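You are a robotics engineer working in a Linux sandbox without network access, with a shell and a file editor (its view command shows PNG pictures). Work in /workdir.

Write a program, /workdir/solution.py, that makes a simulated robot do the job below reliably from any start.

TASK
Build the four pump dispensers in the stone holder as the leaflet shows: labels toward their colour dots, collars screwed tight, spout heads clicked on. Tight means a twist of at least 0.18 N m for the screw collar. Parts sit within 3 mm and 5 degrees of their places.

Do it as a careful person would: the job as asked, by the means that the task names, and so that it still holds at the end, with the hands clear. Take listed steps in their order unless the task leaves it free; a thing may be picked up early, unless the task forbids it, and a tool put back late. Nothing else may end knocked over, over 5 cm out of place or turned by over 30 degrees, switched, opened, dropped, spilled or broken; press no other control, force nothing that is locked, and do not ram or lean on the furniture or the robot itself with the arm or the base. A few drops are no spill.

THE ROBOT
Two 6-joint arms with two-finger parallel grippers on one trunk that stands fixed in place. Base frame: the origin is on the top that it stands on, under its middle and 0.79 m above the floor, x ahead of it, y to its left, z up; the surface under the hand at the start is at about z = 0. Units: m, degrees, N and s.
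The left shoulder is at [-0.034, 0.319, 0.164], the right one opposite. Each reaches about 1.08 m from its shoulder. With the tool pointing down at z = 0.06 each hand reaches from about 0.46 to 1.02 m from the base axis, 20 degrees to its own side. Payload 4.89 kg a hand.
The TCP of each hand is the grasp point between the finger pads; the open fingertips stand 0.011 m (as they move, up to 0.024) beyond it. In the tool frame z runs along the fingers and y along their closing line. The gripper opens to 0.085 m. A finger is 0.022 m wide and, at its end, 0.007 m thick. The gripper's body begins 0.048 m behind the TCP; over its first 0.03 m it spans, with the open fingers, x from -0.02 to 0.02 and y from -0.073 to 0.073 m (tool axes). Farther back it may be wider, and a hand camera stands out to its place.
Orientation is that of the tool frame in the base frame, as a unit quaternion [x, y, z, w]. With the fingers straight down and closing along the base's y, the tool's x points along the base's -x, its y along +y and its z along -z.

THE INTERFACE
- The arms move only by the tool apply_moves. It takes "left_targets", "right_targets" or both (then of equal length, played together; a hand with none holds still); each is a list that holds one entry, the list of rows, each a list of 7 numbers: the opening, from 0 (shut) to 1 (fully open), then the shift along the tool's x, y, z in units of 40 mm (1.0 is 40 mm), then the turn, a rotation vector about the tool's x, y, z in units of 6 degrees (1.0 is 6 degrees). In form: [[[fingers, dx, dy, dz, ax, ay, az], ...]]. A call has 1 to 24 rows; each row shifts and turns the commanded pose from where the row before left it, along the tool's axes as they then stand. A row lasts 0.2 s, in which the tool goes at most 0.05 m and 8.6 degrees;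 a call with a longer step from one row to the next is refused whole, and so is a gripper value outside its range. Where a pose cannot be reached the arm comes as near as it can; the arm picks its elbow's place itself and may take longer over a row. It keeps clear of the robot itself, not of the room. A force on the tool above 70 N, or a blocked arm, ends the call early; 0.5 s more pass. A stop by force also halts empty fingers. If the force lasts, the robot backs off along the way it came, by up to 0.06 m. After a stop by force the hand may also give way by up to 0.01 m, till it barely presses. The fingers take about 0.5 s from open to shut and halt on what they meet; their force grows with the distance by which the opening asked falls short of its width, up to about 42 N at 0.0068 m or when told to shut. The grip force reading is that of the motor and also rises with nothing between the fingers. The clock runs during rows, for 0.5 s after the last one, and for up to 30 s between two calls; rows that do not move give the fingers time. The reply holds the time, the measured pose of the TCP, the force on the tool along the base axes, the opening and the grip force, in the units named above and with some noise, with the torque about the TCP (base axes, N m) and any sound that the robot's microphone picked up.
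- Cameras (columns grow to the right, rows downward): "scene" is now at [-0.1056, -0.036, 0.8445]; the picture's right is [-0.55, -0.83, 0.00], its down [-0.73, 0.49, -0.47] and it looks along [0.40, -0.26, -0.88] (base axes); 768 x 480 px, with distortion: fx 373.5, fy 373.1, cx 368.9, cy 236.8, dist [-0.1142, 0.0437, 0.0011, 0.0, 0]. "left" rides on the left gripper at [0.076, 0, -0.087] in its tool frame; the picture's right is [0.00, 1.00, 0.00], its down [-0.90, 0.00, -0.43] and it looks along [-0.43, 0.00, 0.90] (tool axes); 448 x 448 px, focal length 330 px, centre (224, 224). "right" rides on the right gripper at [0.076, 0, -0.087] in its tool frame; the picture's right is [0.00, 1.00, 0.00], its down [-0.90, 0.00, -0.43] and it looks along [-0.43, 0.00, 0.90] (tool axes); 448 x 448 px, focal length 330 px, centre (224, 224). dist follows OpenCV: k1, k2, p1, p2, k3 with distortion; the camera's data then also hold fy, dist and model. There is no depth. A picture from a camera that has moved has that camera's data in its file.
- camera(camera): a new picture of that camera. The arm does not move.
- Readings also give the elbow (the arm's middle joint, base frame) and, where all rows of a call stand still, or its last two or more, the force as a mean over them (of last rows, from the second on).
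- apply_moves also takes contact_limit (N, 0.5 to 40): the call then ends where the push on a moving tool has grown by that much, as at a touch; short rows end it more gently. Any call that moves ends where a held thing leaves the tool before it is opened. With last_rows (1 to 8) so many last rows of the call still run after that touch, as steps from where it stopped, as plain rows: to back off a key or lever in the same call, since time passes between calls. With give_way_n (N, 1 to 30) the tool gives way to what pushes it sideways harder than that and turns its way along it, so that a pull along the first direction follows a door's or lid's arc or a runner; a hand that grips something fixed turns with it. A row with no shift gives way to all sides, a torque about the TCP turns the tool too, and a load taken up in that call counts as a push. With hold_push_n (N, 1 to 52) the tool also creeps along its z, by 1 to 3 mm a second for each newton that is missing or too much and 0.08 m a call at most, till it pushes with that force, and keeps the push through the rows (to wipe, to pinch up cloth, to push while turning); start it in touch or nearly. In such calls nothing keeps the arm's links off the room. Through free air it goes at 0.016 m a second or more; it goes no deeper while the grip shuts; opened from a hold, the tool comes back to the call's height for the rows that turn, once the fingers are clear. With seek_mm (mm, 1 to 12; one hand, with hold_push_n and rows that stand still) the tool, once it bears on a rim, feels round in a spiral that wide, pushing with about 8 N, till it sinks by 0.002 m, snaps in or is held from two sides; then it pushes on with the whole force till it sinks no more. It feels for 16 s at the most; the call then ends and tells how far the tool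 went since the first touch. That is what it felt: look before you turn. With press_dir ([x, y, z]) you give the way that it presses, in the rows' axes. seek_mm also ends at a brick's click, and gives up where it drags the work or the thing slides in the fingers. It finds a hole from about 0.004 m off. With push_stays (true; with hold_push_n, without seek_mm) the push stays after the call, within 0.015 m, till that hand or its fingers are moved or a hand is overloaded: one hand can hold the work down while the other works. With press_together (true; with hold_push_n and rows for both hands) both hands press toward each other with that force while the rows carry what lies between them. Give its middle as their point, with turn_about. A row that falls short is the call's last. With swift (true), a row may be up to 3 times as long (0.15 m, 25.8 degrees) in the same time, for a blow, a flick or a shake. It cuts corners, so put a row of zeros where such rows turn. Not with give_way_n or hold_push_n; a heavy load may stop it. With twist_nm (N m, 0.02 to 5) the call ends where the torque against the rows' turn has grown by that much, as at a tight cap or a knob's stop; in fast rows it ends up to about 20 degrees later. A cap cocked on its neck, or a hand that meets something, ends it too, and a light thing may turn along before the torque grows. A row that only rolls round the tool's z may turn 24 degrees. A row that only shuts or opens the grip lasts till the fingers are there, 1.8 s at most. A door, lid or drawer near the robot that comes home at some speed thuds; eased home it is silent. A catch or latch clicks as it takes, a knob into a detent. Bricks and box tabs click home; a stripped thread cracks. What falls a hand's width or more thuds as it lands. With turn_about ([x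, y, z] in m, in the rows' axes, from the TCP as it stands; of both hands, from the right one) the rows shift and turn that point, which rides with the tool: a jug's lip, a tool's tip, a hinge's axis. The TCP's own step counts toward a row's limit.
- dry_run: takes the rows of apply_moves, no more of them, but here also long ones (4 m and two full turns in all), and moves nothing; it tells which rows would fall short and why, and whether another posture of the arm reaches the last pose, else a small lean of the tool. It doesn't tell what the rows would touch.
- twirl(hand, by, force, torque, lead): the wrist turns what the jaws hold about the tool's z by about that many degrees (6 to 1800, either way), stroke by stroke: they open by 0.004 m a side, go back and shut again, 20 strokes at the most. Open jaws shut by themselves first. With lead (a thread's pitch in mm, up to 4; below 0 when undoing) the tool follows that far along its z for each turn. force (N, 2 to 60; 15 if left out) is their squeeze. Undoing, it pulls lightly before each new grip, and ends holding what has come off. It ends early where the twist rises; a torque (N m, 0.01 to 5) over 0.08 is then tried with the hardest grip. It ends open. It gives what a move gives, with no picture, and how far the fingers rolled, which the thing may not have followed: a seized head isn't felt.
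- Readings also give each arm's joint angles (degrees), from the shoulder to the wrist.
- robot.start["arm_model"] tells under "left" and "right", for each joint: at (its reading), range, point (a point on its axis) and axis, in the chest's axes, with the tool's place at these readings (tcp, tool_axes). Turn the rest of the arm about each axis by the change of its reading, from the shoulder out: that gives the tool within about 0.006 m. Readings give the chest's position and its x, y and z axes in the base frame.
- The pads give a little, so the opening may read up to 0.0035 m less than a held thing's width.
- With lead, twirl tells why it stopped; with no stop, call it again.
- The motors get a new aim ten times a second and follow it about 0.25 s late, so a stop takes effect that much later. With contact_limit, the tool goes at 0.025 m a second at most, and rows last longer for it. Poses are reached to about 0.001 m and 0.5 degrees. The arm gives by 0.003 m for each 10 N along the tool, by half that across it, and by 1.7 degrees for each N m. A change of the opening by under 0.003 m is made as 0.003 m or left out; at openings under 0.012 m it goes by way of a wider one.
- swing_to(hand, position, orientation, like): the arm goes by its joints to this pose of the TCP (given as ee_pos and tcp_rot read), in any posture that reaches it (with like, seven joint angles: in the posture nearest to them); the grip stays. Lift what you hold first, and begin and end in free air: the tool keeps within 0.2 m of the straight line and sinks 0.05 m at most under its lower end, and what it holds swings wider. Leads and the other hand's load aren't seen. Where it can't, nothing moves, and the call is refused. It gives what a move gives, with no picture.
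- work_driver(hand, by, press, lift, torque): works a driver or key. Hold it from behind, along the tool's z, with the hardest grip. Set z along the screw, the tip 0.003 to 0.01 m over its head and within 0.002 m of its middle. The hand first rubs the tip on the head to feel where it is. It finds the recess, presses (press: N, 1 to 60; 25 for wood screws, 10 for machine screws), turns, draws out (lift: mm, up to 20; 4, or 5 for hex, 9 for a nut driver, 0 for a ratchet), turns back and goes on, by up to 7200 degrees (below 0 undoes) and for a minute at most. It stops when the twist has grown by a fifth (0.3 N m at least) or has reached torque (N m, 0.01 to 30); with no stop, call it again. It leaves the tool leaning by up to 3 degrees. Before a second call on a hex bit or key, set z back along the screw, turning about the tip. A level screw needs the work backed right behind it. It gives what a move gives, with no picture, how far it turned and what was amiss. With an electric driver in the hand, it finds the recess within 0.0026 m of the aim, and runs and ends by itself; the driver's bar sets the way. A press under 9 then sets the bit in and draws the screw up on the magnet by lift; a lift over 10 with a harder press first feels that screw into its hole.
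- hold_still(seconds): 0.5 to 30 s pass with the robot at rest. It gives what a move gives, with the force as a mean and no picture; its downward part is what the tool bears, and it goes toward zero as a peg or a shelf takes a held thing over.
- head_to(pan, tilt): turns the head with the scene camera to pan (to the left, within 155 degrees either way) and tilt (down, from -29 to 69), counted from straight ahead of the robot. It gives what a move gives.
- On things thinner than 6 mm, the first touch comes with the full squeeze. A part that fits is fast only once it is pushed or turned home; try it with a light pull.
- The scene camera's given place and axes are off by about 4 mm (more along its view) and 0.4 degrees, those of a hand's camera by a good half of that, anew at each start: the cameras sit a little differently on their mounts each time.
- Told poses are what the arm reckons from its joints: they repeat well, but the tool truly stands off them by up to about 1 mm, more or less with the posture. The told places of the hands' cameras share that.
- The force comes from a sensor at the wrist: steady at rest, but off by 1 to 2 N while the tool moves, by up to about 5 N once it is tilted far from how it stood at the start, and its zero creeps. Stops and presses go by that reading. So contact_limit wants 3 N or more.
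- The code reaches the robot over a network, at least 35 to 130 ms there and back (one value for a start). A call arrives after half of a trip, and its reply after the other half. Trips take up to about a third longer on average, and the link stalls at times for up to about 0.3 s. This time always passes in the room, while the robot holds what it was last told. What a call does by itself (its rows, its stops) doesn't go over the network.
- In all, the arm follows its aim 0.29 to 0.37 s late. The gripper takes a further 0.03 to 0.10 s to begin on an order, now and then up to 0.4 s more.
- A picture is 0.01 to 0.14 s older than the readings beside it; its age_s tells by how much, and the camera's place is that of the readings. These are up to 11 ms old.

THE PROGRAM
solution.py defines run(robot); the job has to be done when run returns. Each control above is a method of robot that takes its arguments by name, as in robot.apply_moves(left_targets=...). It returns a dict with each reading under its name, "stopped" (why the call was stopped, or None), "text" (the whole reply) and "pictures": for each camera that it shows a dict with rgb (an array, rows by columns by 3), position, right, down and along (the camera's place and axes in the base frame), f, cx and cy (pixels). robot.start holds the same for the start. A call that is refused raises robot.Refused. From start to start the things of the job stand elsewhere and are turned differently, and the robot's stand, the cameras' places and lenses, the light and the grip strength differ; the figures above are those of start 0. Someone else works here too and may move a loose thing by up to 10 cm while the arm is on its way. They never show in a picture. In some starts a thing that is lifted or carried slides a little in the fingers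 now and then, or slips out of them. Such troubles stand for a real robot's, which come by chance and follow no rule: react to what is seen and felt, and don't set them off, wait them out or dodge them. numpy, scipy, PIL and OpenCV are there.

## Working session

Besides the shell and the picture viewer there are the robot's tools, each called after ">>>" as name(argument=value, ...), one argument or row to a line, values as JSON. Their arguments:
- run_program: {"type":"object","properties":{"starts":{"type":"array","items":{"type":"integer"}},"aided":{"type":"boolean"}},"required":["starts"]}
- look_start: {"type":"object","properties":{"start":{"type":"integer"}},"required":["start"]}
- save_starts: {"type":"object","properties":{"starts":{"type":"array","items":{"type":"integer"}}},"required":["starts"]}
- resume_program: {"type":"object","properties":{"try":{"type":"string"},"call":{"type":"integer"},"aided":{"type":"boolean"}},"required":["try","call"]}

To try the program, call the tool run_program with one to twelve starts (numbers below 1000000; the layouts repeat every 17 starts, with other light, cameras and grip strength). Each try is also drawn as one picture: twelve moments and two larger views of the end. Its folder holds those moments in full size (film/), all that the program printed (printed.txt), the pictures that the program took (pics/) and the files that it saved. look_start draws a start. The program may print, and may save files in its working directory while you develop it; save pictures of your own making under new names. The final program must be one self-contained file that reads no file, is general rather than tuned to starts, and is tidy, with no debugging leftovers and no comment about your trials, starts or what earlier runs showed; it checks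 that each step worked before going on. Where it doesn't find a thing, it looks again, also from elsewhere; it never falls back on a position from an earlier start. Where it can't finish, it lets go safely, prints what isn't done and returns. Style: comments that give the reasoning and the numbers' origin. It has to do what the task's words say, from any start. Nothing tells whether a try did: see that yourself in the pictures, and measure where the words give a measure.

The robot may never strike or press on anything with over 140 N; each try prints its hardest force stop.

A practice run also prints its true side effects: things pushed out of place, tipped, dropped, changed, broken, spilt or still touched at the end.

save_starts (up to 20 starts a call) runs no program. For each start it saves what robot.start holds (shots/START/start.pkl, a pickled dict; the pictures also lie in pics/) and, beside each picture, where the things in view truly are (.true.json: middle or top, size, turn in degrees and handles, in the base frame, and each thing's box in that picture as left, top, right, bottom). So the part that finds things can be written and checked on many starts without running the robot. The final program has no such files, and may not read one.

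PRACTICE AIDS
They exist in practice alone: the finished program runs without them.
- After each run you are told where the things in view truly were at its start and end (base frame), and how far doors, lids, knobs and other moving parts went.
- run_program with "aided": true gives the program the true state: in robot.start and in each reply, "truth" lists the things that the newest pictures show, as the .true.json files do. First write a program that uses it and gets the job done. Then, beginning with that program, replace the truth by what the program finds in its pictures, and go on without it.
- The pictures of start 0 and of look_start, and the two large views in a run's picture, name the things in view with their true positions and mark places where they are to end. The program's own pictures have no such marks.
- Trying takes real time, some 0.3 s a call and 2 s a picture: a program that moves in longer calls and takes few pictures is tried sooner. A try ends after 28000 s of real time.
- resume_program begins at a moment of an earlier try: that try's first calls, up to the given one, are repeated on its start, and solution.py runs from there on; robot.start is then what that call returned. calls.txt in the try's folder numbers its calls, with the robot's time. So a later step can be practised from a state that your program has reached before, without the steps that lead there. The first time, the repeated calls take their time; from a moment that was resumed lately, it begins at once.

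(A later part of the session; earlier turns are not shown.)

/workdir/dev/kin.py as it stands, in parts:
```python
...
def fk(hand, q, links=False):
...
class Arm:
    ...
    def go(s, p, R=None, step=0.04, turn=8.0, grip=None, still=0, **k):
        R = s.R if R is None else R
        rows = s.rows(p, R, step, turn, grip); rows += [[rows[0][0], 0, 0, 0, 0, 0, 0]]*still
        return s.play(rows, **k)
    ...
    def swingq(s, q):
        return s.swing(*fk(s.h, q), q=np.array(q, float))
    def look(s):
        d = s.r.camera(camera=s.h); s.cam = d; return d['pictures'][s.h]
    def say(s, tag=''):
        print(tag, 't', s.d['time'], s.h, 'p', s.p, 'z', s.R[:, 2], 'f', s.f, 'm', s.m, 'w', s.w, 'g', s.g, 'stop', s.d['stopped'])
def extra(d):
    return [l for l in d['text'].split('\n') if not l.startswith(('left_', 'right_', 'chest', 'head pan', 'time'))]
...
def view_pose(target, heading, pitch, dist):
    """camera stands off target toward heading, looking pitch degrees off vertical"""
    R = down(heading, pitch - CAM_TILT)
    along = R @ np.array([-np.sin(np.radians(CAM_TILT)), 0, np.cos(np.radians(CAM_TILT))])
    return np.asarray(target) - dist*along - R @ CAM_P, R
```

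>>> run_program(
  starts=[12],
  aided=true,
)

```text
start 12: the program ran to its end; ended at 50 s after 94 calls; force stops 0; side effects: pd pump0 is still touched; picture: runs/005_start12/film.png
truly, at the start (base frame, m): stone holder middle [0.272, -0.199, 0.016], turned -3.0 degrees; square bottle middle [0.43, 0.082, 0.053], turned -90.0 degrees; square bottle middle [0.353, 0.16, 0.053], turned -90.0 degrees; square bottle middle [0.43, 0.16, 0.053], turned -90.0 degrees; square bottle middle [0.353, 0.082, 0.053], turned -90.0 degrees; dip tube pump middle [0.206, -0.393, 0.06], turned -90.0 degrees; dip tube pump middle [0.272, -0.393, 0.06], turned -90.0 degrees; dip tube pump middle [0.338, -0.393, 0.06], turned -90.0 degrees; dip tube pump middle [0.404, -0.393, 0.06], turned -90.0 degrees; screw collar middle [0.184, -0.33, 0.015], turned -72.0 degrees; spout head middle [0.22, 0.114, 0.016], turned 112.0 degrees; screw collar middle [0.272, -0.335, 0.015], turned -90.0 degrees; spout head middle [0.283, 0.053, 0.016], turned 0.0 degrees; screw collar middle [0.417, -0.463, 0.009], turned 168.0 degrees; spout head middle [0.174, 0.21, 0.01], turned 64.0 degrees; screw collar middle [0.404, -0.335, 0.015], turned -90.0 degrees
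truly, at the end (base frame, m): stone holder middle [0.272, -0.199, 0.016], turned -3.0 degrees; square bottle middle [0.43, 0.082, 0.053], turned -90.0 degrees; square bottle middle [0.353, 0.16, 0.053], turned -90.0 degrees; square bottle middle [0.43, 0.16, 0.053], turned -90.0 degrees; square bottle middle [0.353, 0.082, 0.053], turned -90.0 degrees; dip tube pump middle [0.208, -0.4, 0.06], turned -112.0 degrees; dip tube pump middle [0.272, -0.397, 0.06], turned -89.0 degrees; dip tube pump middle [0.338, -0.396, 0.06], turned -89.0 degrees; dip tube pump middle [0.404, -0.395, 0.06], turned -89.0 degrees; screw collar middle [0.183, -0.337, 0.015], turned -72.0 degrees; spout head middle [0.22, 0.114, 0.016], turned 112.0 degrees; screw collar middle [0.271, -0.34, 0.015], turned -89.0 degrees; spout head middle [0.283, 0.053, 0.016], turned 0.0 degrees; screw collar middle [0.417, -0.463, 0.009], turned 168.0 degrees; spout head middle [0.174, 0.21, 0.01], turned 64.0 degrees; screw collar middle [0.403, -0.339, 0.015], turned -89.0 degrees
truly, parts that move: flip lid turns from 0 (shut) to 150 (open) degrees: -0 at the start, -0 to -0 on the way, -0 at the end
.082  0.1473] ["left joints allow a turn about the tool's z of: [200.0, -140.0]", 'the right upper arm leant on something, up to 5 N', 'hardest press of base, trunk or arm so far: 60 N', 'stops so far: 1']
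view t 30.1 left p [0.2915 0.0821 0.1309] z [ 0.5656  0.0032 -0.8247] f [-0.2  1.   0.3] m [-0.15 -0.06 -0.04] w 0.0853 g 0.1 stop None
[0.2917 0.082  0.1313] ["left joints allow a turn about the tool's z of: [220.0, -120.0]", 'the right upper arm leant on something, up to 7 N', 'hardest press of base, trunk or arm so far: 60 N', 'stops so far: 1']
view t 34.0 left p [0.2898 0.0533 0.077 ] z [-0.01    0.002  -0.9999] f [0.2 0.2 0.5] m [-0.01  0.02  0.03] w 0.0853 g 0.0 stop None
[0.2906 0.053  0.0773] ["left joints allow a turn about the tool's z of: [210.0, -130.0]", 'hardest press of base, trunk or arm so far: 60 N', 'stops so far: 1']
view t 38.6 left p [0.2626 0.0713 0.0712] z [ 0.4319 -0.3654 -0.8246] f [-0.1  0.7  0.6] m [-0.04 -0.09  0.05] w 0.0853 g 0.2 stop None
[0.2626 0.0701 0.0713] ["left joints allow a turn about the tool's z of: [170.0, -170.0]", 'hardest press of base, trunk or arm so far: 60 N', 'stops so far: 1']
view t 44.2 left p [ 0.2698 -0.2344  0.1788] z [ 0.1539 -0.5961 -0.788 ] f [-0.8  0.6  0.2] m [-0.01 -0.21  0.13] w 0.0853 g 0.0 stop None
[ 0.272  -0.362   0.1288] ['left hand out of reach, approached as far as the arm can: row 1 (row 1: the arm would meet the other arm; short by 0.034 m and 4.0 degrees)', "left joints allow a turn about the tool's z of: [130.0, 0.0]", 'hardest press of base, trunk or arm so far: 60 N', 'stops so far: 1']
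view t 46.8 left p [ 0.2698 -0.2344  0.1788] z [ 0.1539 -0.5961 -0.788 ] f [-0.7  0.6  0.3] m [ 0.01 -0.19  0.12] w 0.0853 g 0.0 stop None
[ 0.272  -0.287   0.0959] ['left hand out of reach, approached as far as the arm can: row 1 (row 1: the arm would meet the other arm; short by 0.033 m and 7.0 degrees)', "left joints allow a turn about the tool's z of: [130.0, 0.0]", 'hardest press of base, trunk or arm so far: 60 N', 'stops so far: 1']
view t 49.5 left p [ 0.2698 -0.2344  0.1789] z [ 0.1539 -0.5961 -0.788 ] f [-0.8  0.6  0.2] m [-0.01 -0.2   0.14] w 0.0853 g 0.1 stop None
[ 0.272  -0.3046  0.1539] ['left hand out of reach, approached as far as the arm can: row 1 (row 1: the arm would meet the other arm; short by 0.012 m and 7.0 degrees)', "left joints allow a turn about the tool's z of: [130.0, 0.0]", 'hardest press of base, trunk or arm so far: 60 N', 'stops so far: 1']
93.09682393074036
```

```bash
cd /workdir; cut -c1-330 runs/005_start12/printed.txt | head -90; ls runs/005_start12/pics | grep png
```

```text
[ 0.4424 -0.41    0.2494] [-28.4019 -34.771  139.1999 130.8872  76.4542 -25.2034]
[ 0.4424 -0.55    0.2494] [-53.4412 -29.8155 135.3054 124.1138  66.7005 -49.5687]
[ 0.432  -0.58    0.1509] [-55.6473 -18.5894 142.8384 138.6707  69.9791 -53.0885]
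[ 0.432  -0.47    0.1509] [-39.4472 -25.7179 147.9335 141.6035  74.7232 -36.8224]
view t 1.6 right p [ 0.4508 -0.4101  0.2767] z [ 0.4087  0.0011 -0.9127] f [0.  0.9 0.6] m [-0.1   0.06 -0.06] w 0.0853 g 0.0 stop None
[ 0.4514 -0.41    0.2766] ["right joints allow a turn about the tool's z of: [190.0, -150.0]"]
view t 3.1 right p [ 0.4522 -0.55    0.2767] z [ 0.422   0.0015 -0.9066] f [0.5 0.9 0.9] m [-0.12  0.16 -0.07] w 0.0853 g 0.0 stop None
[ 0.4514 -0.55    0.2766] ["right joints allow a turn about the tool's z of: [220.0, -120.0]"]
view t 4.4 right p [ 0.4342 -0.58    0.1733] z [ 0.2519  0.001  -0.9677] f [0.8 0.1 0.6] m [0.   0.15 0.01] w 0.0853 g 0.1 stop None
[ 0.4339 -0.58    0.1733] ["right joints allow a turn about the tool's z of: [220.0, -120.0]"]
view t 5.8 right p [ 0.4215 -0.4703  0.1885] z [ 0.2519 -0.0082 -0.9677] f [0.3 0.  0.3] m [0.01 0.07 0.  ] w 0.0853 g 0.1 stop None
[ 0.4211 -0.47    0.1887] ["right joints allow a turn about the tool's z of: [210.0, -140.0]"]
7.467566728591919
time: 5.8
left_ee_pos: [0.3847, -0.0549, 0.3523]
left_tcp_rot: [0.0, 1.0, 0.0, 0.0]
left_wrist_force: [-0.1, 0.2, -0.1]
left_moment: [-0.03, -0.01, 0.0]
left_gripper_width: 0.0853
left_grasp_force: 0.0
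left_joint angles: [42.2, 9.2, 0.0, 79.2, 88.4, 90.0, 42.1]
left_elbow: [0.1048, 0.3689, 0.5839]
right_ee_pos: [0.4215, -0.4703, 0.1885]
right_tcp_rot: [0.001, 0.992, -0.004, 0.127]
right_wrist_force: [0.3, 0.0, 0.3]
right_moment: [0.01, 0.07, 0.0]
right_gripper_width: 0.0853
right_grasp_force: 0.1
right_joint angles: [-35.3, -26.5, 0.0, 137.8, 123.6, 82.0, -34.3]
right_elbow: [-0.0908, -0.305, 0.544]
right joints allow a turn about the tool's z of: [210.0, -140.0]
chest position: [-0.0, 0.0001, 0.164]
chest axes: [[1.0, 0.0, 0.0], [0.0, 1.0, 0.0], [0.0, 0.0, 1.0]]
head pan, tilt: [-17.6, 63.9] ['stopped', 'text', 'time', 'left_ee_pos', 'left_tcp_rot', 'left_wrist_force', 'left_moment', 'left_gripper_width', 'left_grasp_force', 'left_joint angles', 'left_elbow', 'right_ee_pos', 'right_tcp_rot', 'right_wrist_force', 'right_moment', 'right_gripper_width', 'right_grasp_force', 'right_joint an
 t 7.1 right p [ 0.3604 -0.45    0.2501] z [-0.    -0.002 -1.   ] f [-0.1 -0.2 -0.3] m [ 0.03 -0.02  0.  ] w 0.0853 g 0.0 stop None
(0.272, -0.393, 0.1) 7 0 [-31.5719 -46.535  153.4972 106.9622  90.     141.1701] every row is in reach
(0.272, -0.393, 0.1) 7 15 [-21.7478 -28.6357 146.0436 104.2191  97.2097 151.8288] every row is in reach
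(0.272, -0.393, 0.1) 7 30 [-16.3416 -14.5507 138.5193  96.0869 101.547  159.2758] every row is in reach
(0.272, -0.393, 0.1) 7 45 [-13.1195  -1.9923 131.4714  86.3292 104.2538 165.2834] every row is in reach
(0.272, -0.393, 0.1) 187 -15 [-21.7478 -28.6357 146.0436 104.2191  97.2097 -28.1712] every row is in reach
(0.272, -0.393, 0.1) 187 -30 [-16.3416 -14.5507 138.5193  96.0869 101.547  -20.7242] every row is in reach
(0.272, -0.393, 0.1) 187 -45 [-13.1195  -1.9923 131.4714  86.3292 104.2538 -14.7166] every row is in reach
(0.24, -0.393, 0.1) 9 0 [-38.8786 -59.758  155.035   95.2771  90.     132.5906] right hand would fall short: row 3 (row 3: the arm would meet the robot's body; short by 0.108 m and 0.0 degrees; no clear posture reaches the last pose from here; it does with the tool turned by [-15.0, -2.0, 0.0] degrees about the base axes)
(0.24, -0.393, 0.1) 9 15 [-24.6804 -37.047  149.1629  99.4802  98.1498 147.6927] every row is in reach
(0.24, -0.393, 0.1) 9 30 [-17.7151 -20.7577 142.4346  94.3006 102.7744 156.8776] every row is in reach
(0.24, -0.393, 0.1) 9 45 [-13.7695  -6.9157 135.95    86.259  105.5642 163.8274] every row is in reach
(0.24, -0.393, 0.1) 189 -15 [-24.6804 -37.047  149.1629  99.4802  98.1498 -32.3073] every row is in reach
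(0.24, -0.393, 0.1) 189 -30 [-17.7151 -20.7577 142.4346  94.3006 102.7744 -23.1224] every row is in reach
(0.24, -0.393, 0.1) 189 -45 [-13.7695  -6.9157 135.95    86.259  105.5642 -16.1726] every row is in reach
(0.206, -0.393, 0.1) 10 0 [-54.0119 -78.601  154.7261  76.1251  90.     115.5106] right hand would fall short: row 2, 3 (row 2: the arm would meet the robot's body; short by 0.009 m and 0.0 degrees; no clear posture reaches the last pose from here; it does with the tool turned by [-25.0, 17.0, 0.0] degrees about the base axes)
(0.206, -0.393, 0.1) 10 15 [-28.9233 -47.8423 151.9005  92.3603  99.4556 141.57  ] right hand would fall short: row 3 (row 3: the arm would meet the robot's body; short by 0.115 m and 0.0 degrees; no clear posture reaches the last pose from here; it does with the tool turned by [-14.0, -3.0, 4.0] degrees about the base axes)
(0.206, -0.393, 0.1) 10 30 [-19.3416 -28.3739 146.2986  91.318  104.3965 153.6021] every row is in reach
(0.206, -0.393, 0.1) 10 45 [-14.3117 -12.7326 140.5238  85.5562 107.2461 161.9147] every row is in reach
(0.206, -0.393, 0.1) 190 -15 [-28.9233 -47.8423 151.9005  92.3603  99.4556 -38.43  ] right hand would fall short: row 3 (row 3: the arm would meet the robot's body; short by 0.115 m and 0.0 degrees; no clear posture reaches the last pose from here; it does with the tool turned by [-12.0, 8.0, 3.0] degrees about the base axes)
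(0.206, -0.393, 0.1) 190 -30 [-19.3416 -28.3739 146.2986  91.318  104.3965 -26.3979] every row is in reach
(0.206, -0.393, 0.1) 190 -45 [-14.3117 -12.7326 140.5238  85.5562 107.2461 -18.0853] every row is in reach
(0.184, -0.33, 0.02) 36 0 [-25.0213 -79.085  166.5226  87.4376  90.     119.0063] right hand would fall short: row 2, 3 (row 2: the arm would meet the robot's body; short by 0.009 m and 0.0 degrees; no clear posture reaches the last pose from here; it does with the tool turned by [-15.0, 2.0, 0.0] degrees about the base axes)
(0.184, -0.33, 0.02) 36 15 [ -2.4017 -33.7739 162.0759 116.4387  99.246  142.5887] right hand would fall short: row 3 (row 3: the arm would meet the robot's body; short by 0.188 m and 0.0 degrees; no clear posture reaches the last pose from here; it does with the tool turned by [-15.0, 2.0, 3.0] degrees about the base axes)
(0.184, -0.33, 0.02) 36 30 [  6.7198 -13.4859 154.0409 113.8196 104.1423 154.1243] every row is in reach
(0.184, -0.33, 0.02) 36 45 [ 11.5696   1.4167 146.0316 105.1253 106.9861 162.2138] every row is in reach
(0.184, -0.33, 0.02) 216 -15 [ -2.4017 -33.7739 162.0759 116.4387  99.246  -37.4113] right hand would fall short: row 3 (row 3: the arm would meet the robot's body; short by 0.188 m and 0.0 degrees; no clear posture reaches the last pose from here; it does with the tool turned by [-15.0, 2.0, 3.0] degrees about the base axes)
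(0.184, -0.33, 0.02) 216 -30 [  6.7198 -13.4859 154.0409 113.8196 104.1423 -25.8757] every row is in reach
(0.184, -0.33, 0.02) 216 -45 [ 11.5696   1.4167 146.0316 105.1253 106.9861 -17.7862] every row is in reach
(0.142, -0.527, 0.01) -53 0 None right hand would fall short: row 2, 3 (row 2: joint 6 at its end (1 is at the shoulder); short by 0.157 m and 0.0 degrees; no clear posture reaches the last pose from here; it does with the tool turned by [2.0, 15.0, 0.0] degrees about the base axes)
(0.142, -0.527, 0.01) -53 15 [-95.2758 -39.9402 165.2887 114.2155 100.1168 138.2478] right hand would fall short: row 2, 3 (row 2: joint 6 at its end (1 is at the shoulder); short by 0.163 m and 0.0 degrees; another posture of the arm reaches the last pose)
(0.142, -0.527, 0.01) -53 30 [-84.1247 -15.1528 157.5375 116.1968 105.1838 151.9617] right hand would fall short: row 2, 3 (row 2: joint 6 at its end (1 is at the shoulder); short by 0.17 m and 0.0 degrees; another posture of the arm reaches the last pose)
(0.142, -0.527, 0.01) -53 45 [-78.5122   0.9763 149.4599 108.4817 108.0425 160.9896] right hand would fall short: row 2, 3 (row 2: joint 6 at its end (1 is at the shoulder); short by 0.182 m and 0.0 degrees; another posture of the arm reaches the last pose)
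(0.142, -0.527, 0.01) 127 -15 [-95.2758 -39.9402 165.2887 114.2155 100.1168 -41.7522] right hand would fall short: row 2, 3 (row 2: the arm would meet the other arm; short by 0.009 m and 0.0 degrees; no clear posture reaches the last pose from here; it does with the tool turned by [12.0, 9.0, 0.0] degrees about the base axes)
(0.142, -0.527, 0.01) 127 -30 [-84.1247 -15.1528 157.5375 116.1968 105.1838 -28.0383] right hand would fall short: row 3 (row 3: the arm would meet the robot's body; short by 0.177 m and 0.0 degrees; another posture of the arm reaches the last pose)
(0.142, -0.527, 0.01) 127 -45 [-78.5122   0.9763 149.4599 108.4817 108.0425 -19.0104] every row is in reach
(0.184, -0.379, 0.01) 18 0 None right hand would fall short: row 2, 3 (row 2: the arm would meet the robot's body; short by 0.033 m and 0.0 degrees; no clear posture reaches the last pose from here; it does with the tool turned by [-10.0, 28.0, 0.0] degrees about the base axes)
(0.184, -0.379, 0.01) 18 15 [-25.6076 -42.4327 165.6895 112.3298 100.3394 137.0877] right hand would fall short: row 3 (row 3: the arm would meet the robot's body; short by 0.225 m and 0.0 degrees; no clear posture reaches the last pose from here; it does with the tool turned by [-14.0, -5.0, 4.0] degrees about the base axes)
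(0.184, -0.379, 0.01) 18 30 [-13.8841 -16.1987 158.1382 115.8969 105.4438 151.4118] right hand would fall short: row 3 (row 3: the arm would meet the robot's body; short by 0.189 m and 0.0 degrees; another posture of the arm reaches the last pose)
(0.184, -0.379, 0.01) 18 45 [ -8.0706   0.3717 150.1169 108.6292 108.3028 160.6844] every row is in reach
(0.184, -0.379, 0.01) 198 -15 [-25.6076 -42.4327 165.6895 112.3298 100.3394 -42.9123] right hand would fall short: row 3 (row 3: the arm would meet the robot's body; short by 0.225 m and 0.0 degrees; no clear posture reaches the last pose from here; it does with the tool turned by [-5.0, 14.0, 0.0] degrees about the base axes)
(0.184, -0.379, 0.01) 198 -30 [-13.8841 -16.1987 158.1382 115.8969 105.4438 -28.5882] right hand would fall short: row 3 (row 3: the arm would meet the robot's body; short by 0.189 m and 0.0 degrees; another posture of the arm reaches the last pose)
(0.184, -0.379, 0.01) 198 -45 [ -8.0706   0.3717 150.1169 108.6292 108.3028 -19.3156] every row is in reach
{'stopped': None, 'text': 'every row is in reach', 'every row is in reach': '', 'truth': [{'name': 'stone holder', 'centre': [0.272, -0.199, 0.016], 'size': [0.28, 0.086, 0.032], 'yaw': -3.0, 'tilt': 0, 'foot_top_z': [0.0, 0.032]}, {'name': 'square bottle', 'centre': [0.43, 0.082, 0.053], 'size': [0.044, 0.044, 0.093], 'yaw': -9
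16.46168565750122
 t 10.6 right p [ 0.3307 -0.5773  0.2757] z [-0.0037  0.0111 -0.9999] f [ 0.1  1.5 -0.8] m [-0.18  0.    0.03] w 0.0853 g 0.0 stop stopped in row 6 (right hand): the arm was blocked (upper arm on something outside); the commanded pose is now the measured one
view t 14.2 left p [ 0.2963 -0.2195  0.2187] z [-0.3342  0.2791 -0.9002] f [-0.3 -0.5  0.5] m [ 0.05 -0.02 -0.04] w 0.0853 g 0.2 stop None
[ 0.2959 -0.219   0.2188] ["left joints allow a turn about the tool's z of: [190.0, -160.0]", 'the right upper arm leant on something, up to 5 N', 'hardest press of base, trunk or arm so far: 60 N', 'stops so far: 1']
view t 18.1 left p [ 0.2721 -0.1691  0.1686] z [-0.      0.0085 -1.    ] f [0.2 0.1 0.2] m [-0.01  0.03  0.01] w 0.0853 g 0.1 stop None
[ 0.272  -0.1686  0.1689] ["left joints allow a turn about the tool's z of: [140.0, -200.0]", 'the right upper arm leant on something, up to 4 N', 'hardest press of base, trunk or arm so far: 60 N', 'stops so far: 1']
view t 21.4 left p [ 0.3302 -0.207   0.0877] z [ 0.0056  0.0085 -0.9999] f [0.1 0.1 0.4] m [-0.01  0.01  0.01] w 0.0853 g 0.2 stop None
[ 0.33   -0.2066  0.0873] ["left joints allow a turn about the tool's z of: [140.0, -210.0]", 'the right upper arm leant on something, up to 7 N', 'hardest press of base, trunk or arm so far: 60 N', 'stops so far: 1']
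view t 26.6 left p [0.3604 0.0822 0.1471] z [-0.012   0.008  -0.9999] f [ 0.4 -0.2  0.4] m [0.03 0.05 0.03] w 0.0853 g 0.0 stop None
[0.3606 0.082  0.1473] ["left joints allow a turn about the tool's z of: [200.0, -140.0]", 'the right upper arm leant on something, up to 5 N', 'hardest press of base, trunk or arm so far: 60 N', 'stops so far: 1']
view t 30.1 left p [0.2915 0.0821 0.1309] z [ 0.5656  0.0032 -0.8247] f [-0.2  1.   0.3] m [-0.15 -0.06 -0.04] w 0.0853 g 0.1 stop None
[0.2917 0.082  0.1313] ["left joints allow a turn about the tool's z of: [220.0, -120.0]", 'the right upper arm leant on something, up to 7 N', 'hardest press of base, trunk or arm so far: 60 N', 'stops so far: 1']
000_left.png
000_right.png
000_scene.png
002_right.png
004_right.png
006_right.png
009_right.png
058_left.png
063_left.png
067_left.png
072_left.png
077_left.png
081_left.png
086_left.png
092_left.png
097_left.png
101_left.png
```

View /workdir/runs/005_start12/film.png

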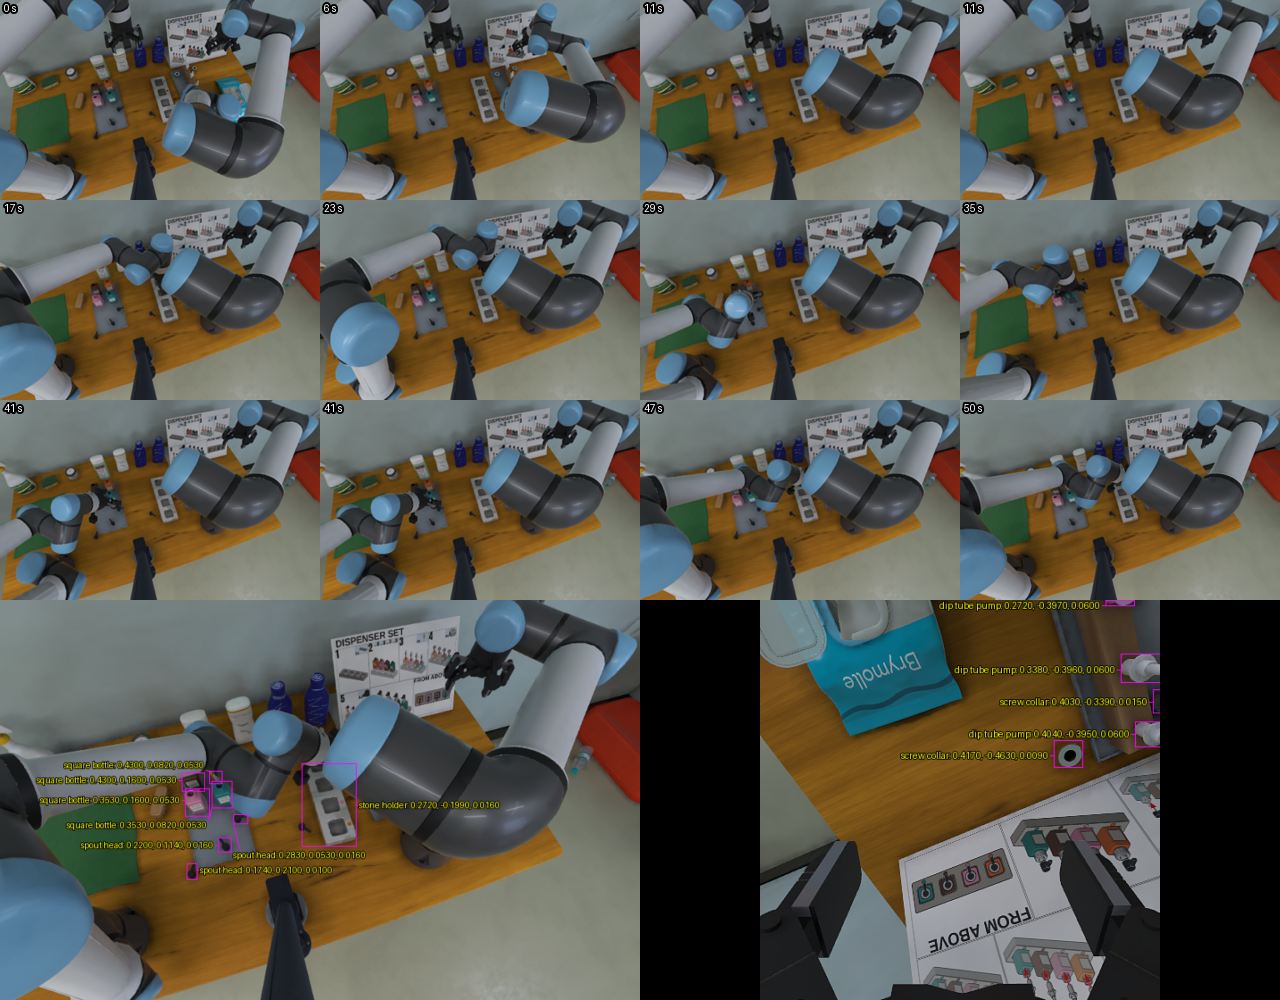

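```bash
cd /workdir; cat > dev/mont.py <<'EOF'
import sys,cv2,numpy as np
def mont(files,out,cols=3,scale=1.0,rot=True,gain=1.0):
    ims=[]
    for f in files:
        im=cv2.imread(f)
        if rot and 'scene' not in f: im=im[::-1,::-1]
        im=cv2.resize(im,None,fx=scale,fy=scale,interpolation=cv2.INTER_CUBIC if scale>=1 else cv2.INTER_AREA)
        im=np.clip(im*gain,0,255).astype(np.uint8)
        cv2.putText(im,f.split('/')[-1][:-4],(5,18),0,0.55,(0,255,255),1); ims.append(im)
    while len(ims)%cols: ims.append(np.zeros_like(ims[0]))
    cv2.imwrite(out,np.vstack([np.hstack(ims[i:i+cols]) for i in range(0,len(ims),cols)]))
if __name__=='__main__':
    mont(sys.argv[5:],sys.argv[1],int(sys.argv[2]),float(sys.argv[3]),True,float(sys.argv[4]))
EOF
P=runs/005_start12/pics; python3 dev/mont.py tmp/a.png 2 1.7 1.2 $P/00[2469]_right.png; python3 dev/mont.py tmp/b.png 3 1.3 1.2 $P/0{58,63,67,72,77,81,86,92}_left.png
```

```text
(no output)
```

View /workdir/tmp/a.png

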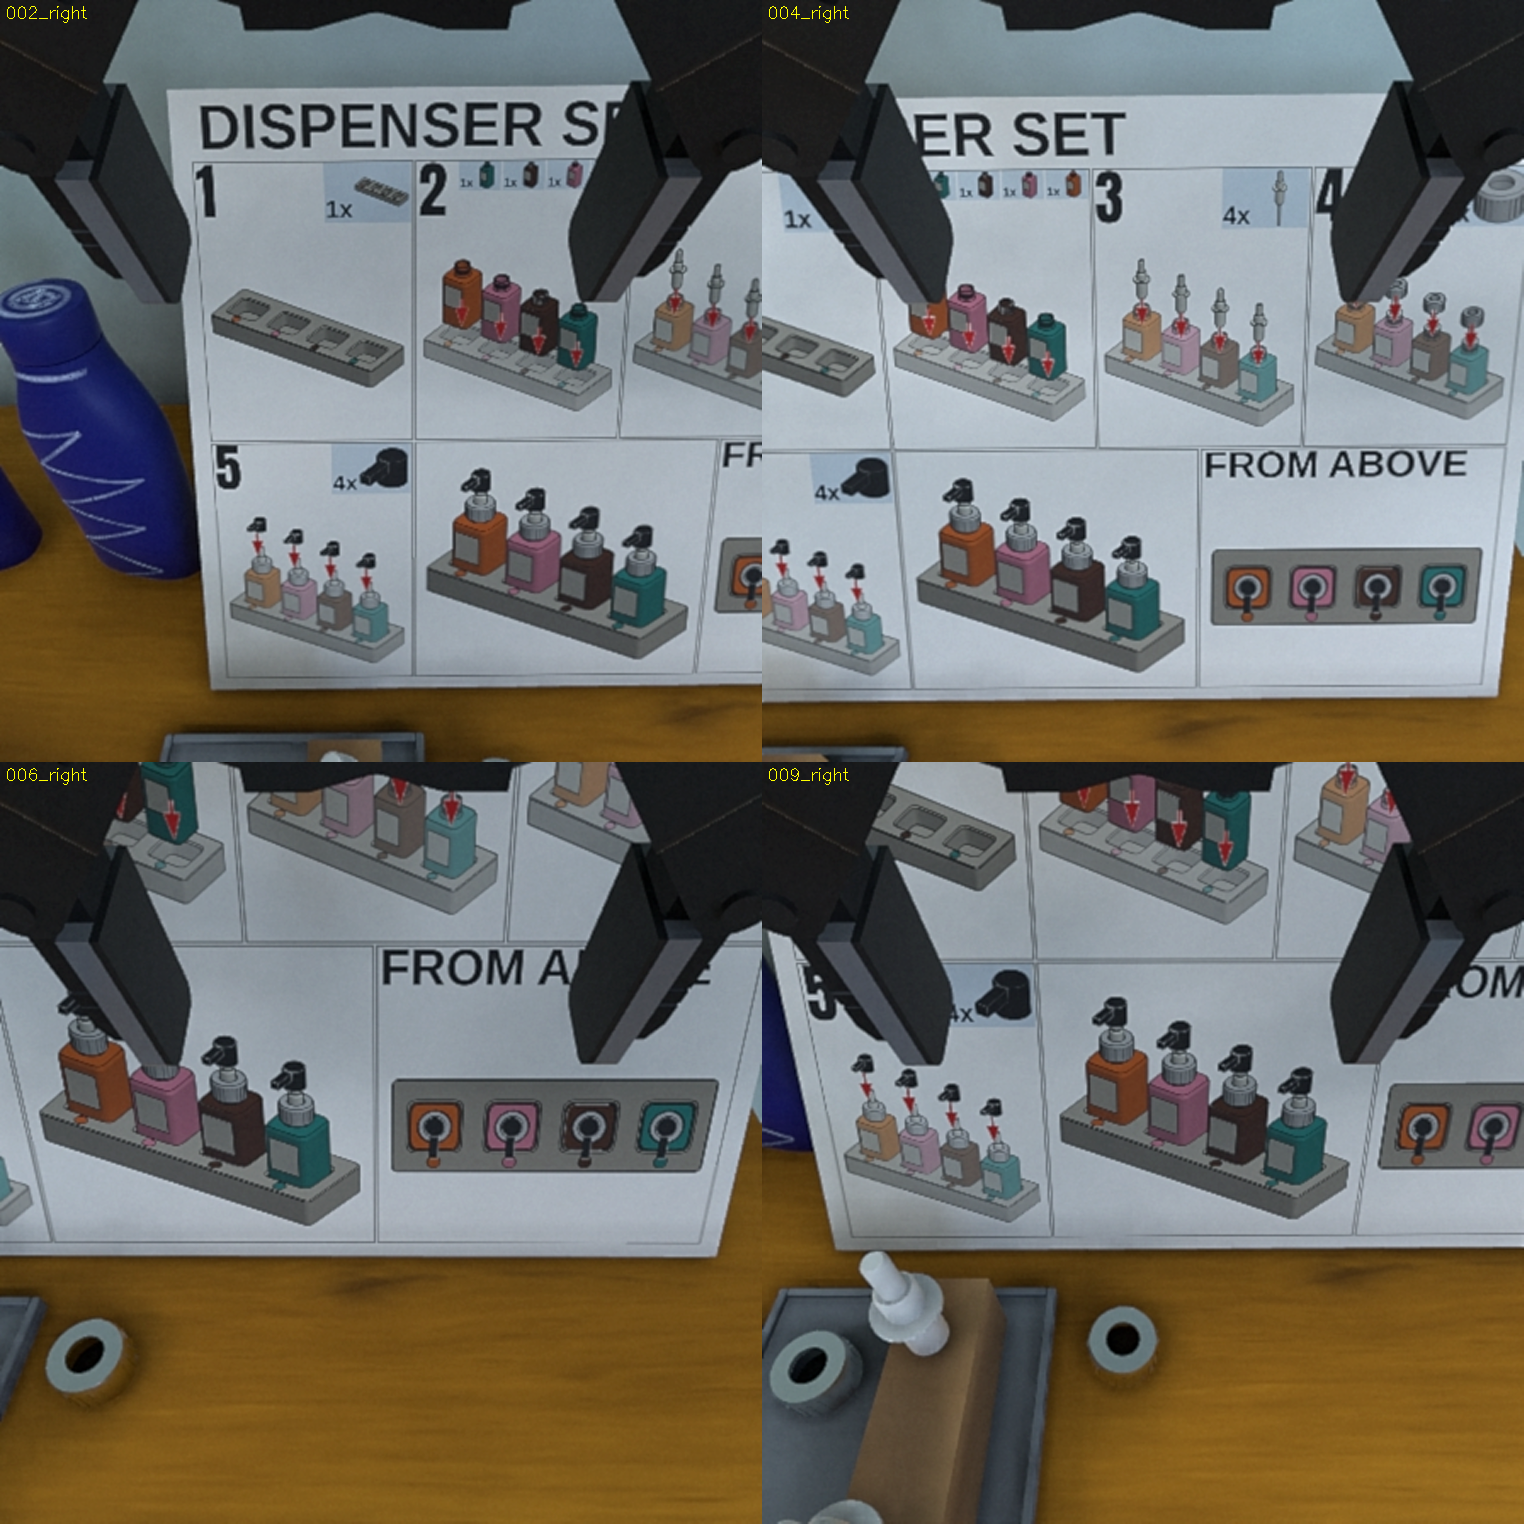

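View /workdir/tmp/b.png

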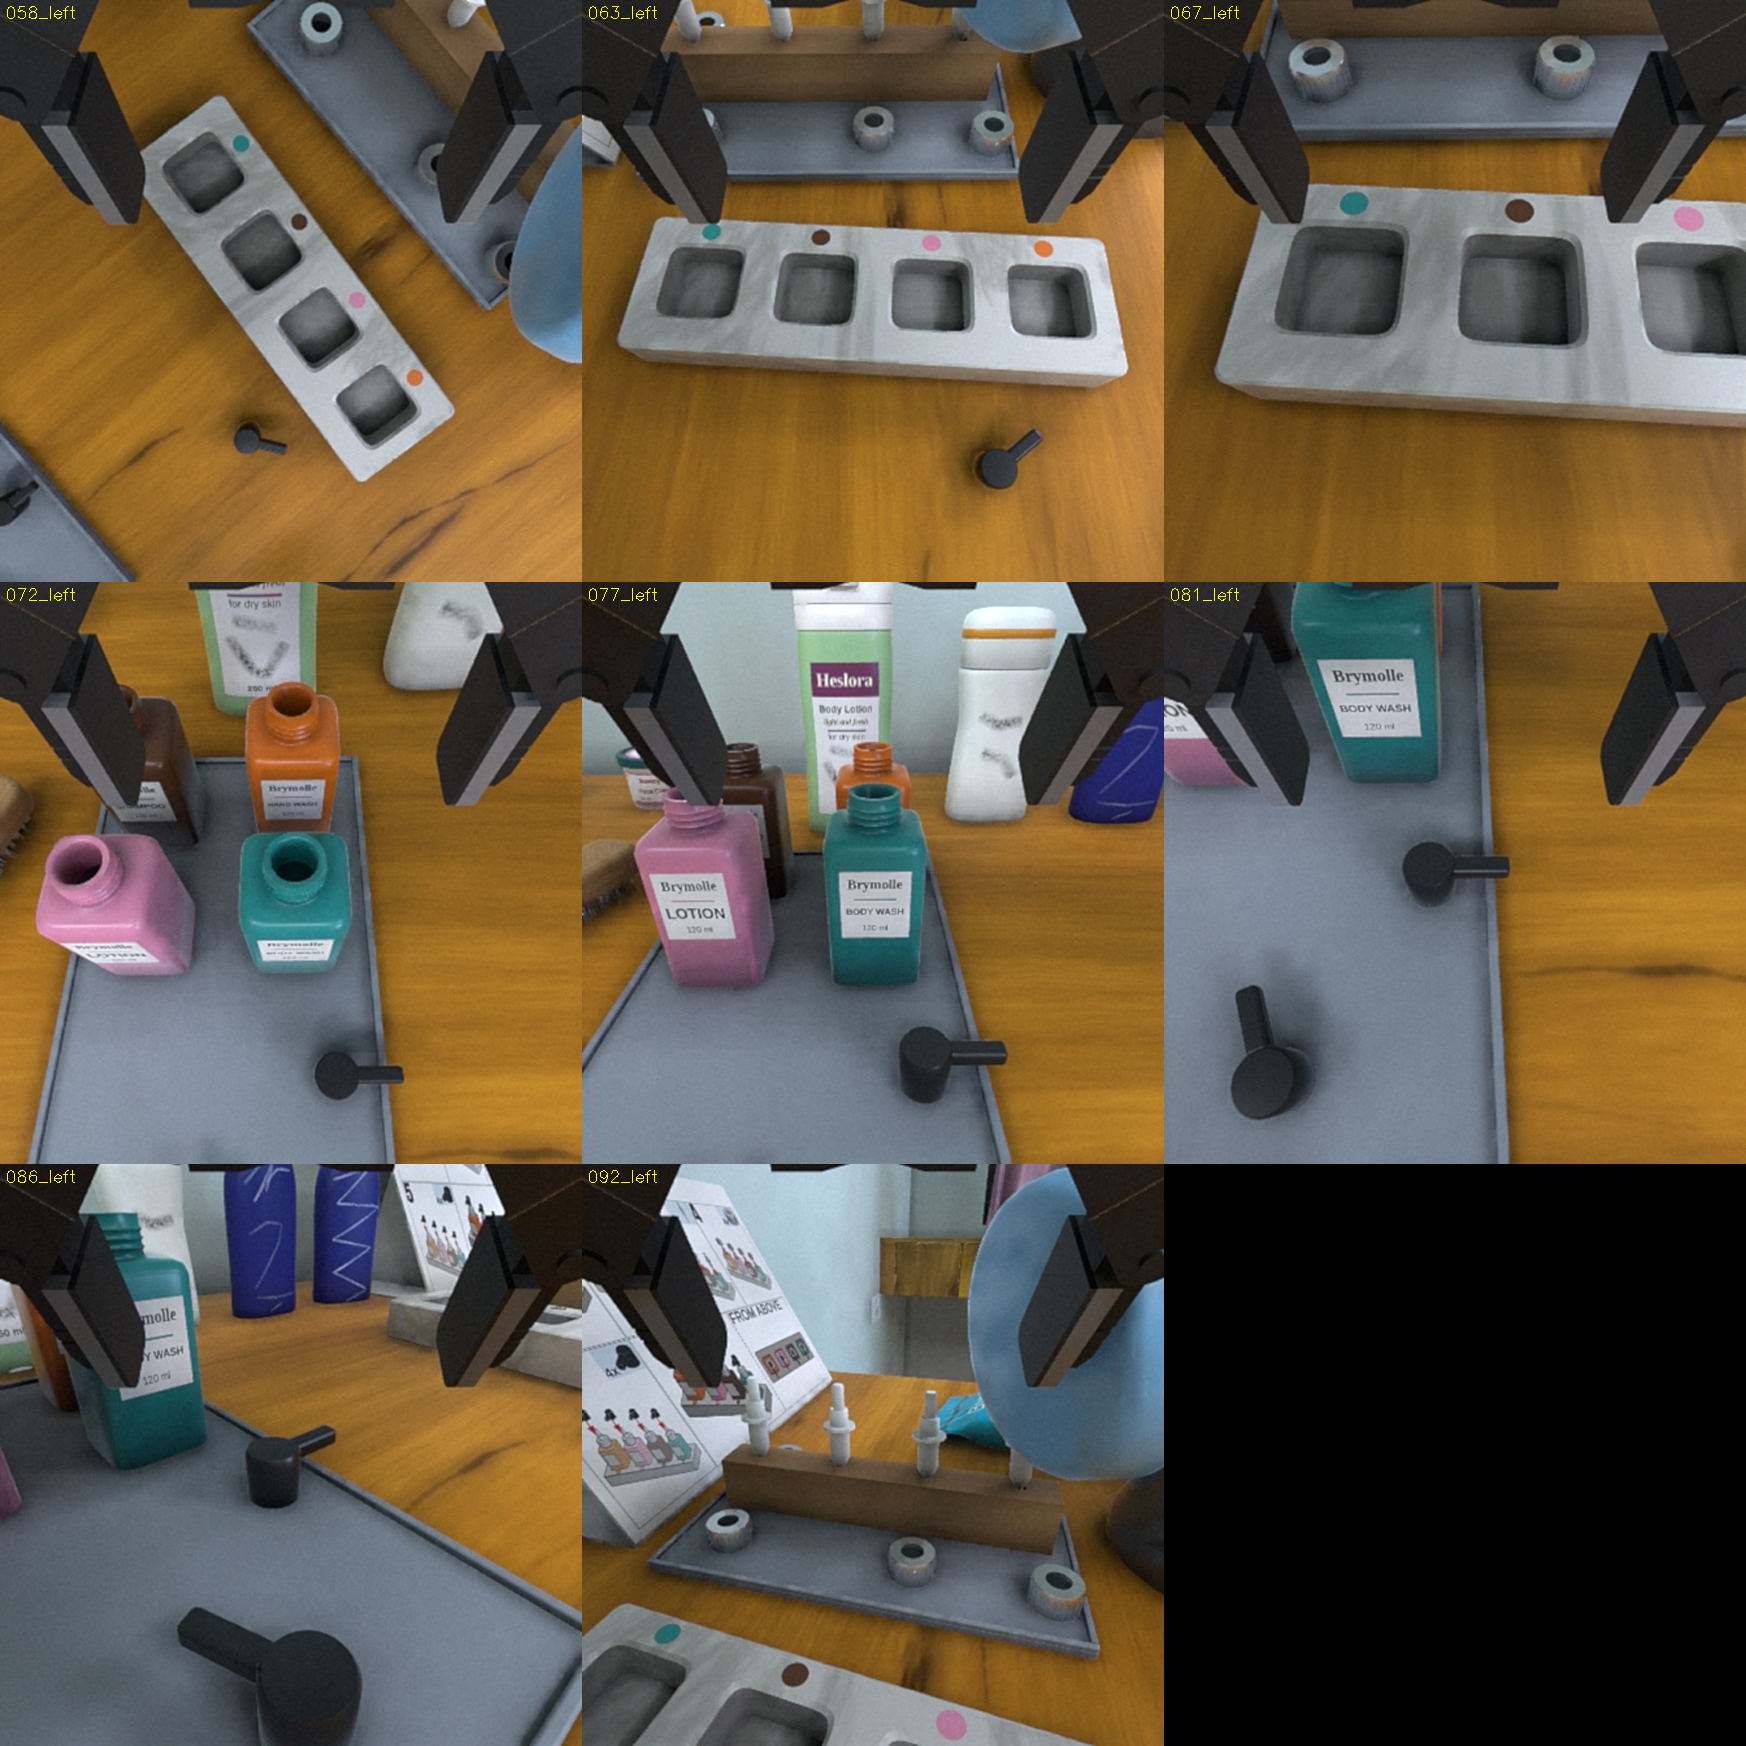

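```bash
cd /workdir/dev; cat > e2.py <<'EOF'
def run(robot):
    L, R = Arm(robot, 'left'), Arm(robot, 'right')
    def pump(d): return [(t['centre'], t['yaw'], t['tilt']) for t in d['truth'] if t['name'] == 'dip tube pump'][0]
    for q1, q3 in [(0, 60), (25, 40), (-45, 90), (-20, 80)]:
        q = np.array([-35, q1, q3, q1+q3, 90, 0.])
        d = R.swingq(q); R.say(); print(R.q, extra(d))
        p0 = pump(d)
        for q0 in np.arange(-44, -70, -1.0):
            q[0] = q0
            d = R.go(*fk('right', q))
            if d['stopped'] or 'leant' in d['text'] or pump(d) != p0:
                c = np.array(p0[0]); b = np.degrees(np.arctan2(c[1]+.42, c[0]-.06)); r = np.hypot(c[1]+.42, c[0]-.06)
                print('HIT', R.q, p0, pump(d), 'dist', r*np.sin(np.radians(R.q[0]+90-b)), extra(d)); break
        q[0] = -35; R.go(*fk('right', q))
    for q in [(0,0,30,30,90,0),(45,0,30,30,90,0),(90,0,30,30,90,0)]:
        d = R.swingq(q); R.say(); print(R.q, extra(d))
        robot.camera(camera='scene')
    for tgt, h, pit, dist in [((0.06,-0.42,0.12),45,75,0.35),((0.272,-0.393,0.085),90,70,0.15),((0.338,-0.393,0.085),90,25,0.15),((0.272,-0.335,0.015),90,60,0.17),((0.272,-0.335,0.015),90,20,0.17), ((0.2,-0.52,0.0),80,25,0.42), ((0.35,-0.52,0.0),90,25,0.42)]:
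        p, Rm = view_pose(tgt, h, pit, dist)
        L.go([L.p[0],L.p[1],max(L.p[2],0.2)])
        L.go([p[0],p[1],max(p[2],0.2)], Rm)
        d = L.go(p, Rm); L.say('view'); print(p, extra(d)); L.look()
    L.go([L.p[0],L.p[1],0.2])
EOF
cat kin.py e2.py > ../solution.py
```

```text
(no output)
```

>>> run_program(
  starts=[12],
  aided=true,
)

```text
start 12: the program ran to its end; ended at 87 s after 83 calls; force stops 1, the hardest at 101 N; side effects: none; picture: runs/006_start12/film.png
truly, at the start (base frame, m): stone holder middle [0.272, -0.199, 0.016], turned -3.0 degrees; square bottle middle [0.43, 0.082, 0.053], turned -90.0 degrees; square bottle middle [0.353, 0.16, 0.053], turned -90.0 degrees; square bottle middle [0.43, 0.16, 0.053], turned -90.0 degrees; square bottle middle [0.353, 0.082, 0.053], turned -90.0 degrees; dip tube pump middle [0.206, -0.393, 0.06], turned -90.0 degrees; dip tube pump middle [0.272, -0.393, 0.06], turned -90.0 degrees; dip tube pump middle [0.338, -0.393, 0.06], turned -90.0 degrees; dip tube pump middle [0.404, -0.393, 0.06], turned -90.0 degrees; screw collar middle [0.184, -0.33, 0.015], turned -72.0 degrees; spout head middle [0.22, 0.114, 0.016], turned 112.0 degrees; screw collar middle [0.272, -0.335, 0.015], turned -90.0 degrees; spout head middle [0.283, 0.053, 0.016], turned 0.0 degrees; screw collar middle [0.417, -0.463, 0.009], turned 168.0 degrees; spout head middle [0.174, 0.21, 0.01], turned 64.0 degrees; screw collar middle [0.404, -0.335, 0.015], turned -90.0 degrees
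truly, at the end (base frame, m): stone holder middle [0.272, -0.199, 0.016], turned -3.0 degrees; square bottle middle [0.43, 0.082, 0.053], turned -90.0 degrees; square bottle middle [0.353, 0.16, 0.053], turned -90.0 degrees; square bottle middle [0.43, 0.16, 0.053], turned -90.0 degrees; square bottle middle [0.353, 0.082, 0.053], turned -90.0 degrees; dip tube pump middle [0.206, -0.394, 0.06], turned -92.0 degrees; dip tube pump middle [0.272, -0.393, 0.06], turned -90.0 degrees; dip tube pump middle [0.338, -0.393, 0.06], turned -90.0 degrees; dip tube pump middle [0.404, -0.393, 0.06], turned -90.0 degrees; screw collar middle [0.184, -0.331, 0.015], turned -72.0 degrees; spout head middle [0.22, 0.114, 0.016], turned 112.0 degrees; screw collar middle [0.272, -0.335, 0.015], turned -90.0 degrees; spout head middle [0.283, 0.053, 0.016], turned 0.0 degrees; screw collar middle [0.417, -0.463, 0.009], turned 168.0 degrees; screw collar middle [0.404, -0.335, 0.015], turned -90.0 degrees; spout head middle [0.199, -0.109, 0.01], turned -54.0 degrees
op None
[45.   0.1 29.8 29.8 90.   0.2] ['stops so far: 1, the hardest at 101 N']
 t 56.3 right p [-0.0739 -0.1245  0.6867] z [ 0.0042  0.0042 -1.    ] f [0.3 0.5 0. ] m [-0.07  0.04  0.01] w 0.0853 g 0.0 stop None
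[90.1 -0.1 30.2 30.2 90.2  0.2] ['stops so far: 1, the hardest at 101 N']
view t 62.5 left p [ 0.2179 -0.263   0.2123] z [-0.5416 -0.5385 -0.6456] f [-0.8 -1.1  1.3] m [ 0.29 -0.29  0.08] w 0.0853 g 0.0 stop None
[ 0.2174 -0.2626  0.2119] ["left joints allow a turn about the tool's z of: [90.0, -250.0]", 'stops so far: 1, the hardest at 101 N']
view t 66.4 left p [ 0.2724 -0.3671  0.1273] z [ 0.0039 -0.7027 -0.7115] f [-0.6 -0.3  1.4] m [ 0.24 -0.22  0.18] w 0.0853 g 0.0 stop None
[ 0.272  -0.3672  0.1275] ["left joints allow a turn about the tool's z of: [150.0, -190.0]", 'stops so far: 1, the hardest at 101 N']
view t 70.5 left p [ 0.338  -0.4049  0.1327] z [-0.      0.0141 -0.9999] f [ 0.3 -0.1  0.6] m [0.02 0.04 0.02] w 0.0853 g 0.1 stop None
[ 0.338  -0.4048  0.1333] ["left joints allow a turn about the tool's z of: [140.0, -200.0]", 'stops so far: 1, the hardest at 101 N']
view t 74.9 left p [ 0.2718 -0.2997  0.0713] z [-0.0053 -0.5658 -0.8245] f [-0.3  0.2  0.9] m [ 0.1  -0.14  0.12] w 0.0853 g 0.0 stop None
[ 0.272  -0.2997  0.0713] ["left joints allow a turn about the tool's z of: [140.0, -200.0]", 'stops so far: 1, the hardest at 101 N']
view t 79.3 left p [ 0.2715 -0.3441  0.0806] z [-0.0015  0.0974 -0.9952] f [-0.4 -0.1  0.3] m [ 0.   -0.03  0.  ] w 0.0853 g 0.1 stop None
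[ 0.272  -0.3442  0.0809] ["left joints allow a turn about the tool's z of: [150.0, -200.0]", 'stops so far: 1, the hardest at 101 N']
view t 83.0 left p [ 0.2273 -0.4045  0.2751] z [ 0.0016  0.0226 -0.9997] f [0.1 0.1 0. ] m [0.   0.02 0.01] w 0.0853 g 0.1 stop None
[ 0.2178 -0.4193  0.293 ] ['left hand out of reach, approached as far as the arm can: row 1 (row 1: joint 3 at its end (1 is at the shoulder); short by 0.025 m and 2.0 degrees)', "left joints allow a turn about the tool's z of: [140.0, -200.0]", 'stops so far: 1, the hardest at 101 N']
view t 85.7 left p [ 0.2468 -0.4033  0.2769] z [ 0.0076  0.0095 -0.9999] f [-0.6  0.4 -0.3] m [-0.07 -0.07  0.01] w 0.0853 g 0.0 stop None
[ 0.35   -0.4177  0.293 ] ['left hand out of reach, approached as far as the arm can: row 1 (row 1: joint 3 at its end (1 is at the shoulder); short by 0.03 m and 2.0 degrees)', "left joints allow a turn about the tool's z of: [140.0, -200.0]", 'stops so far: 1, the hardest at 101 N']
```

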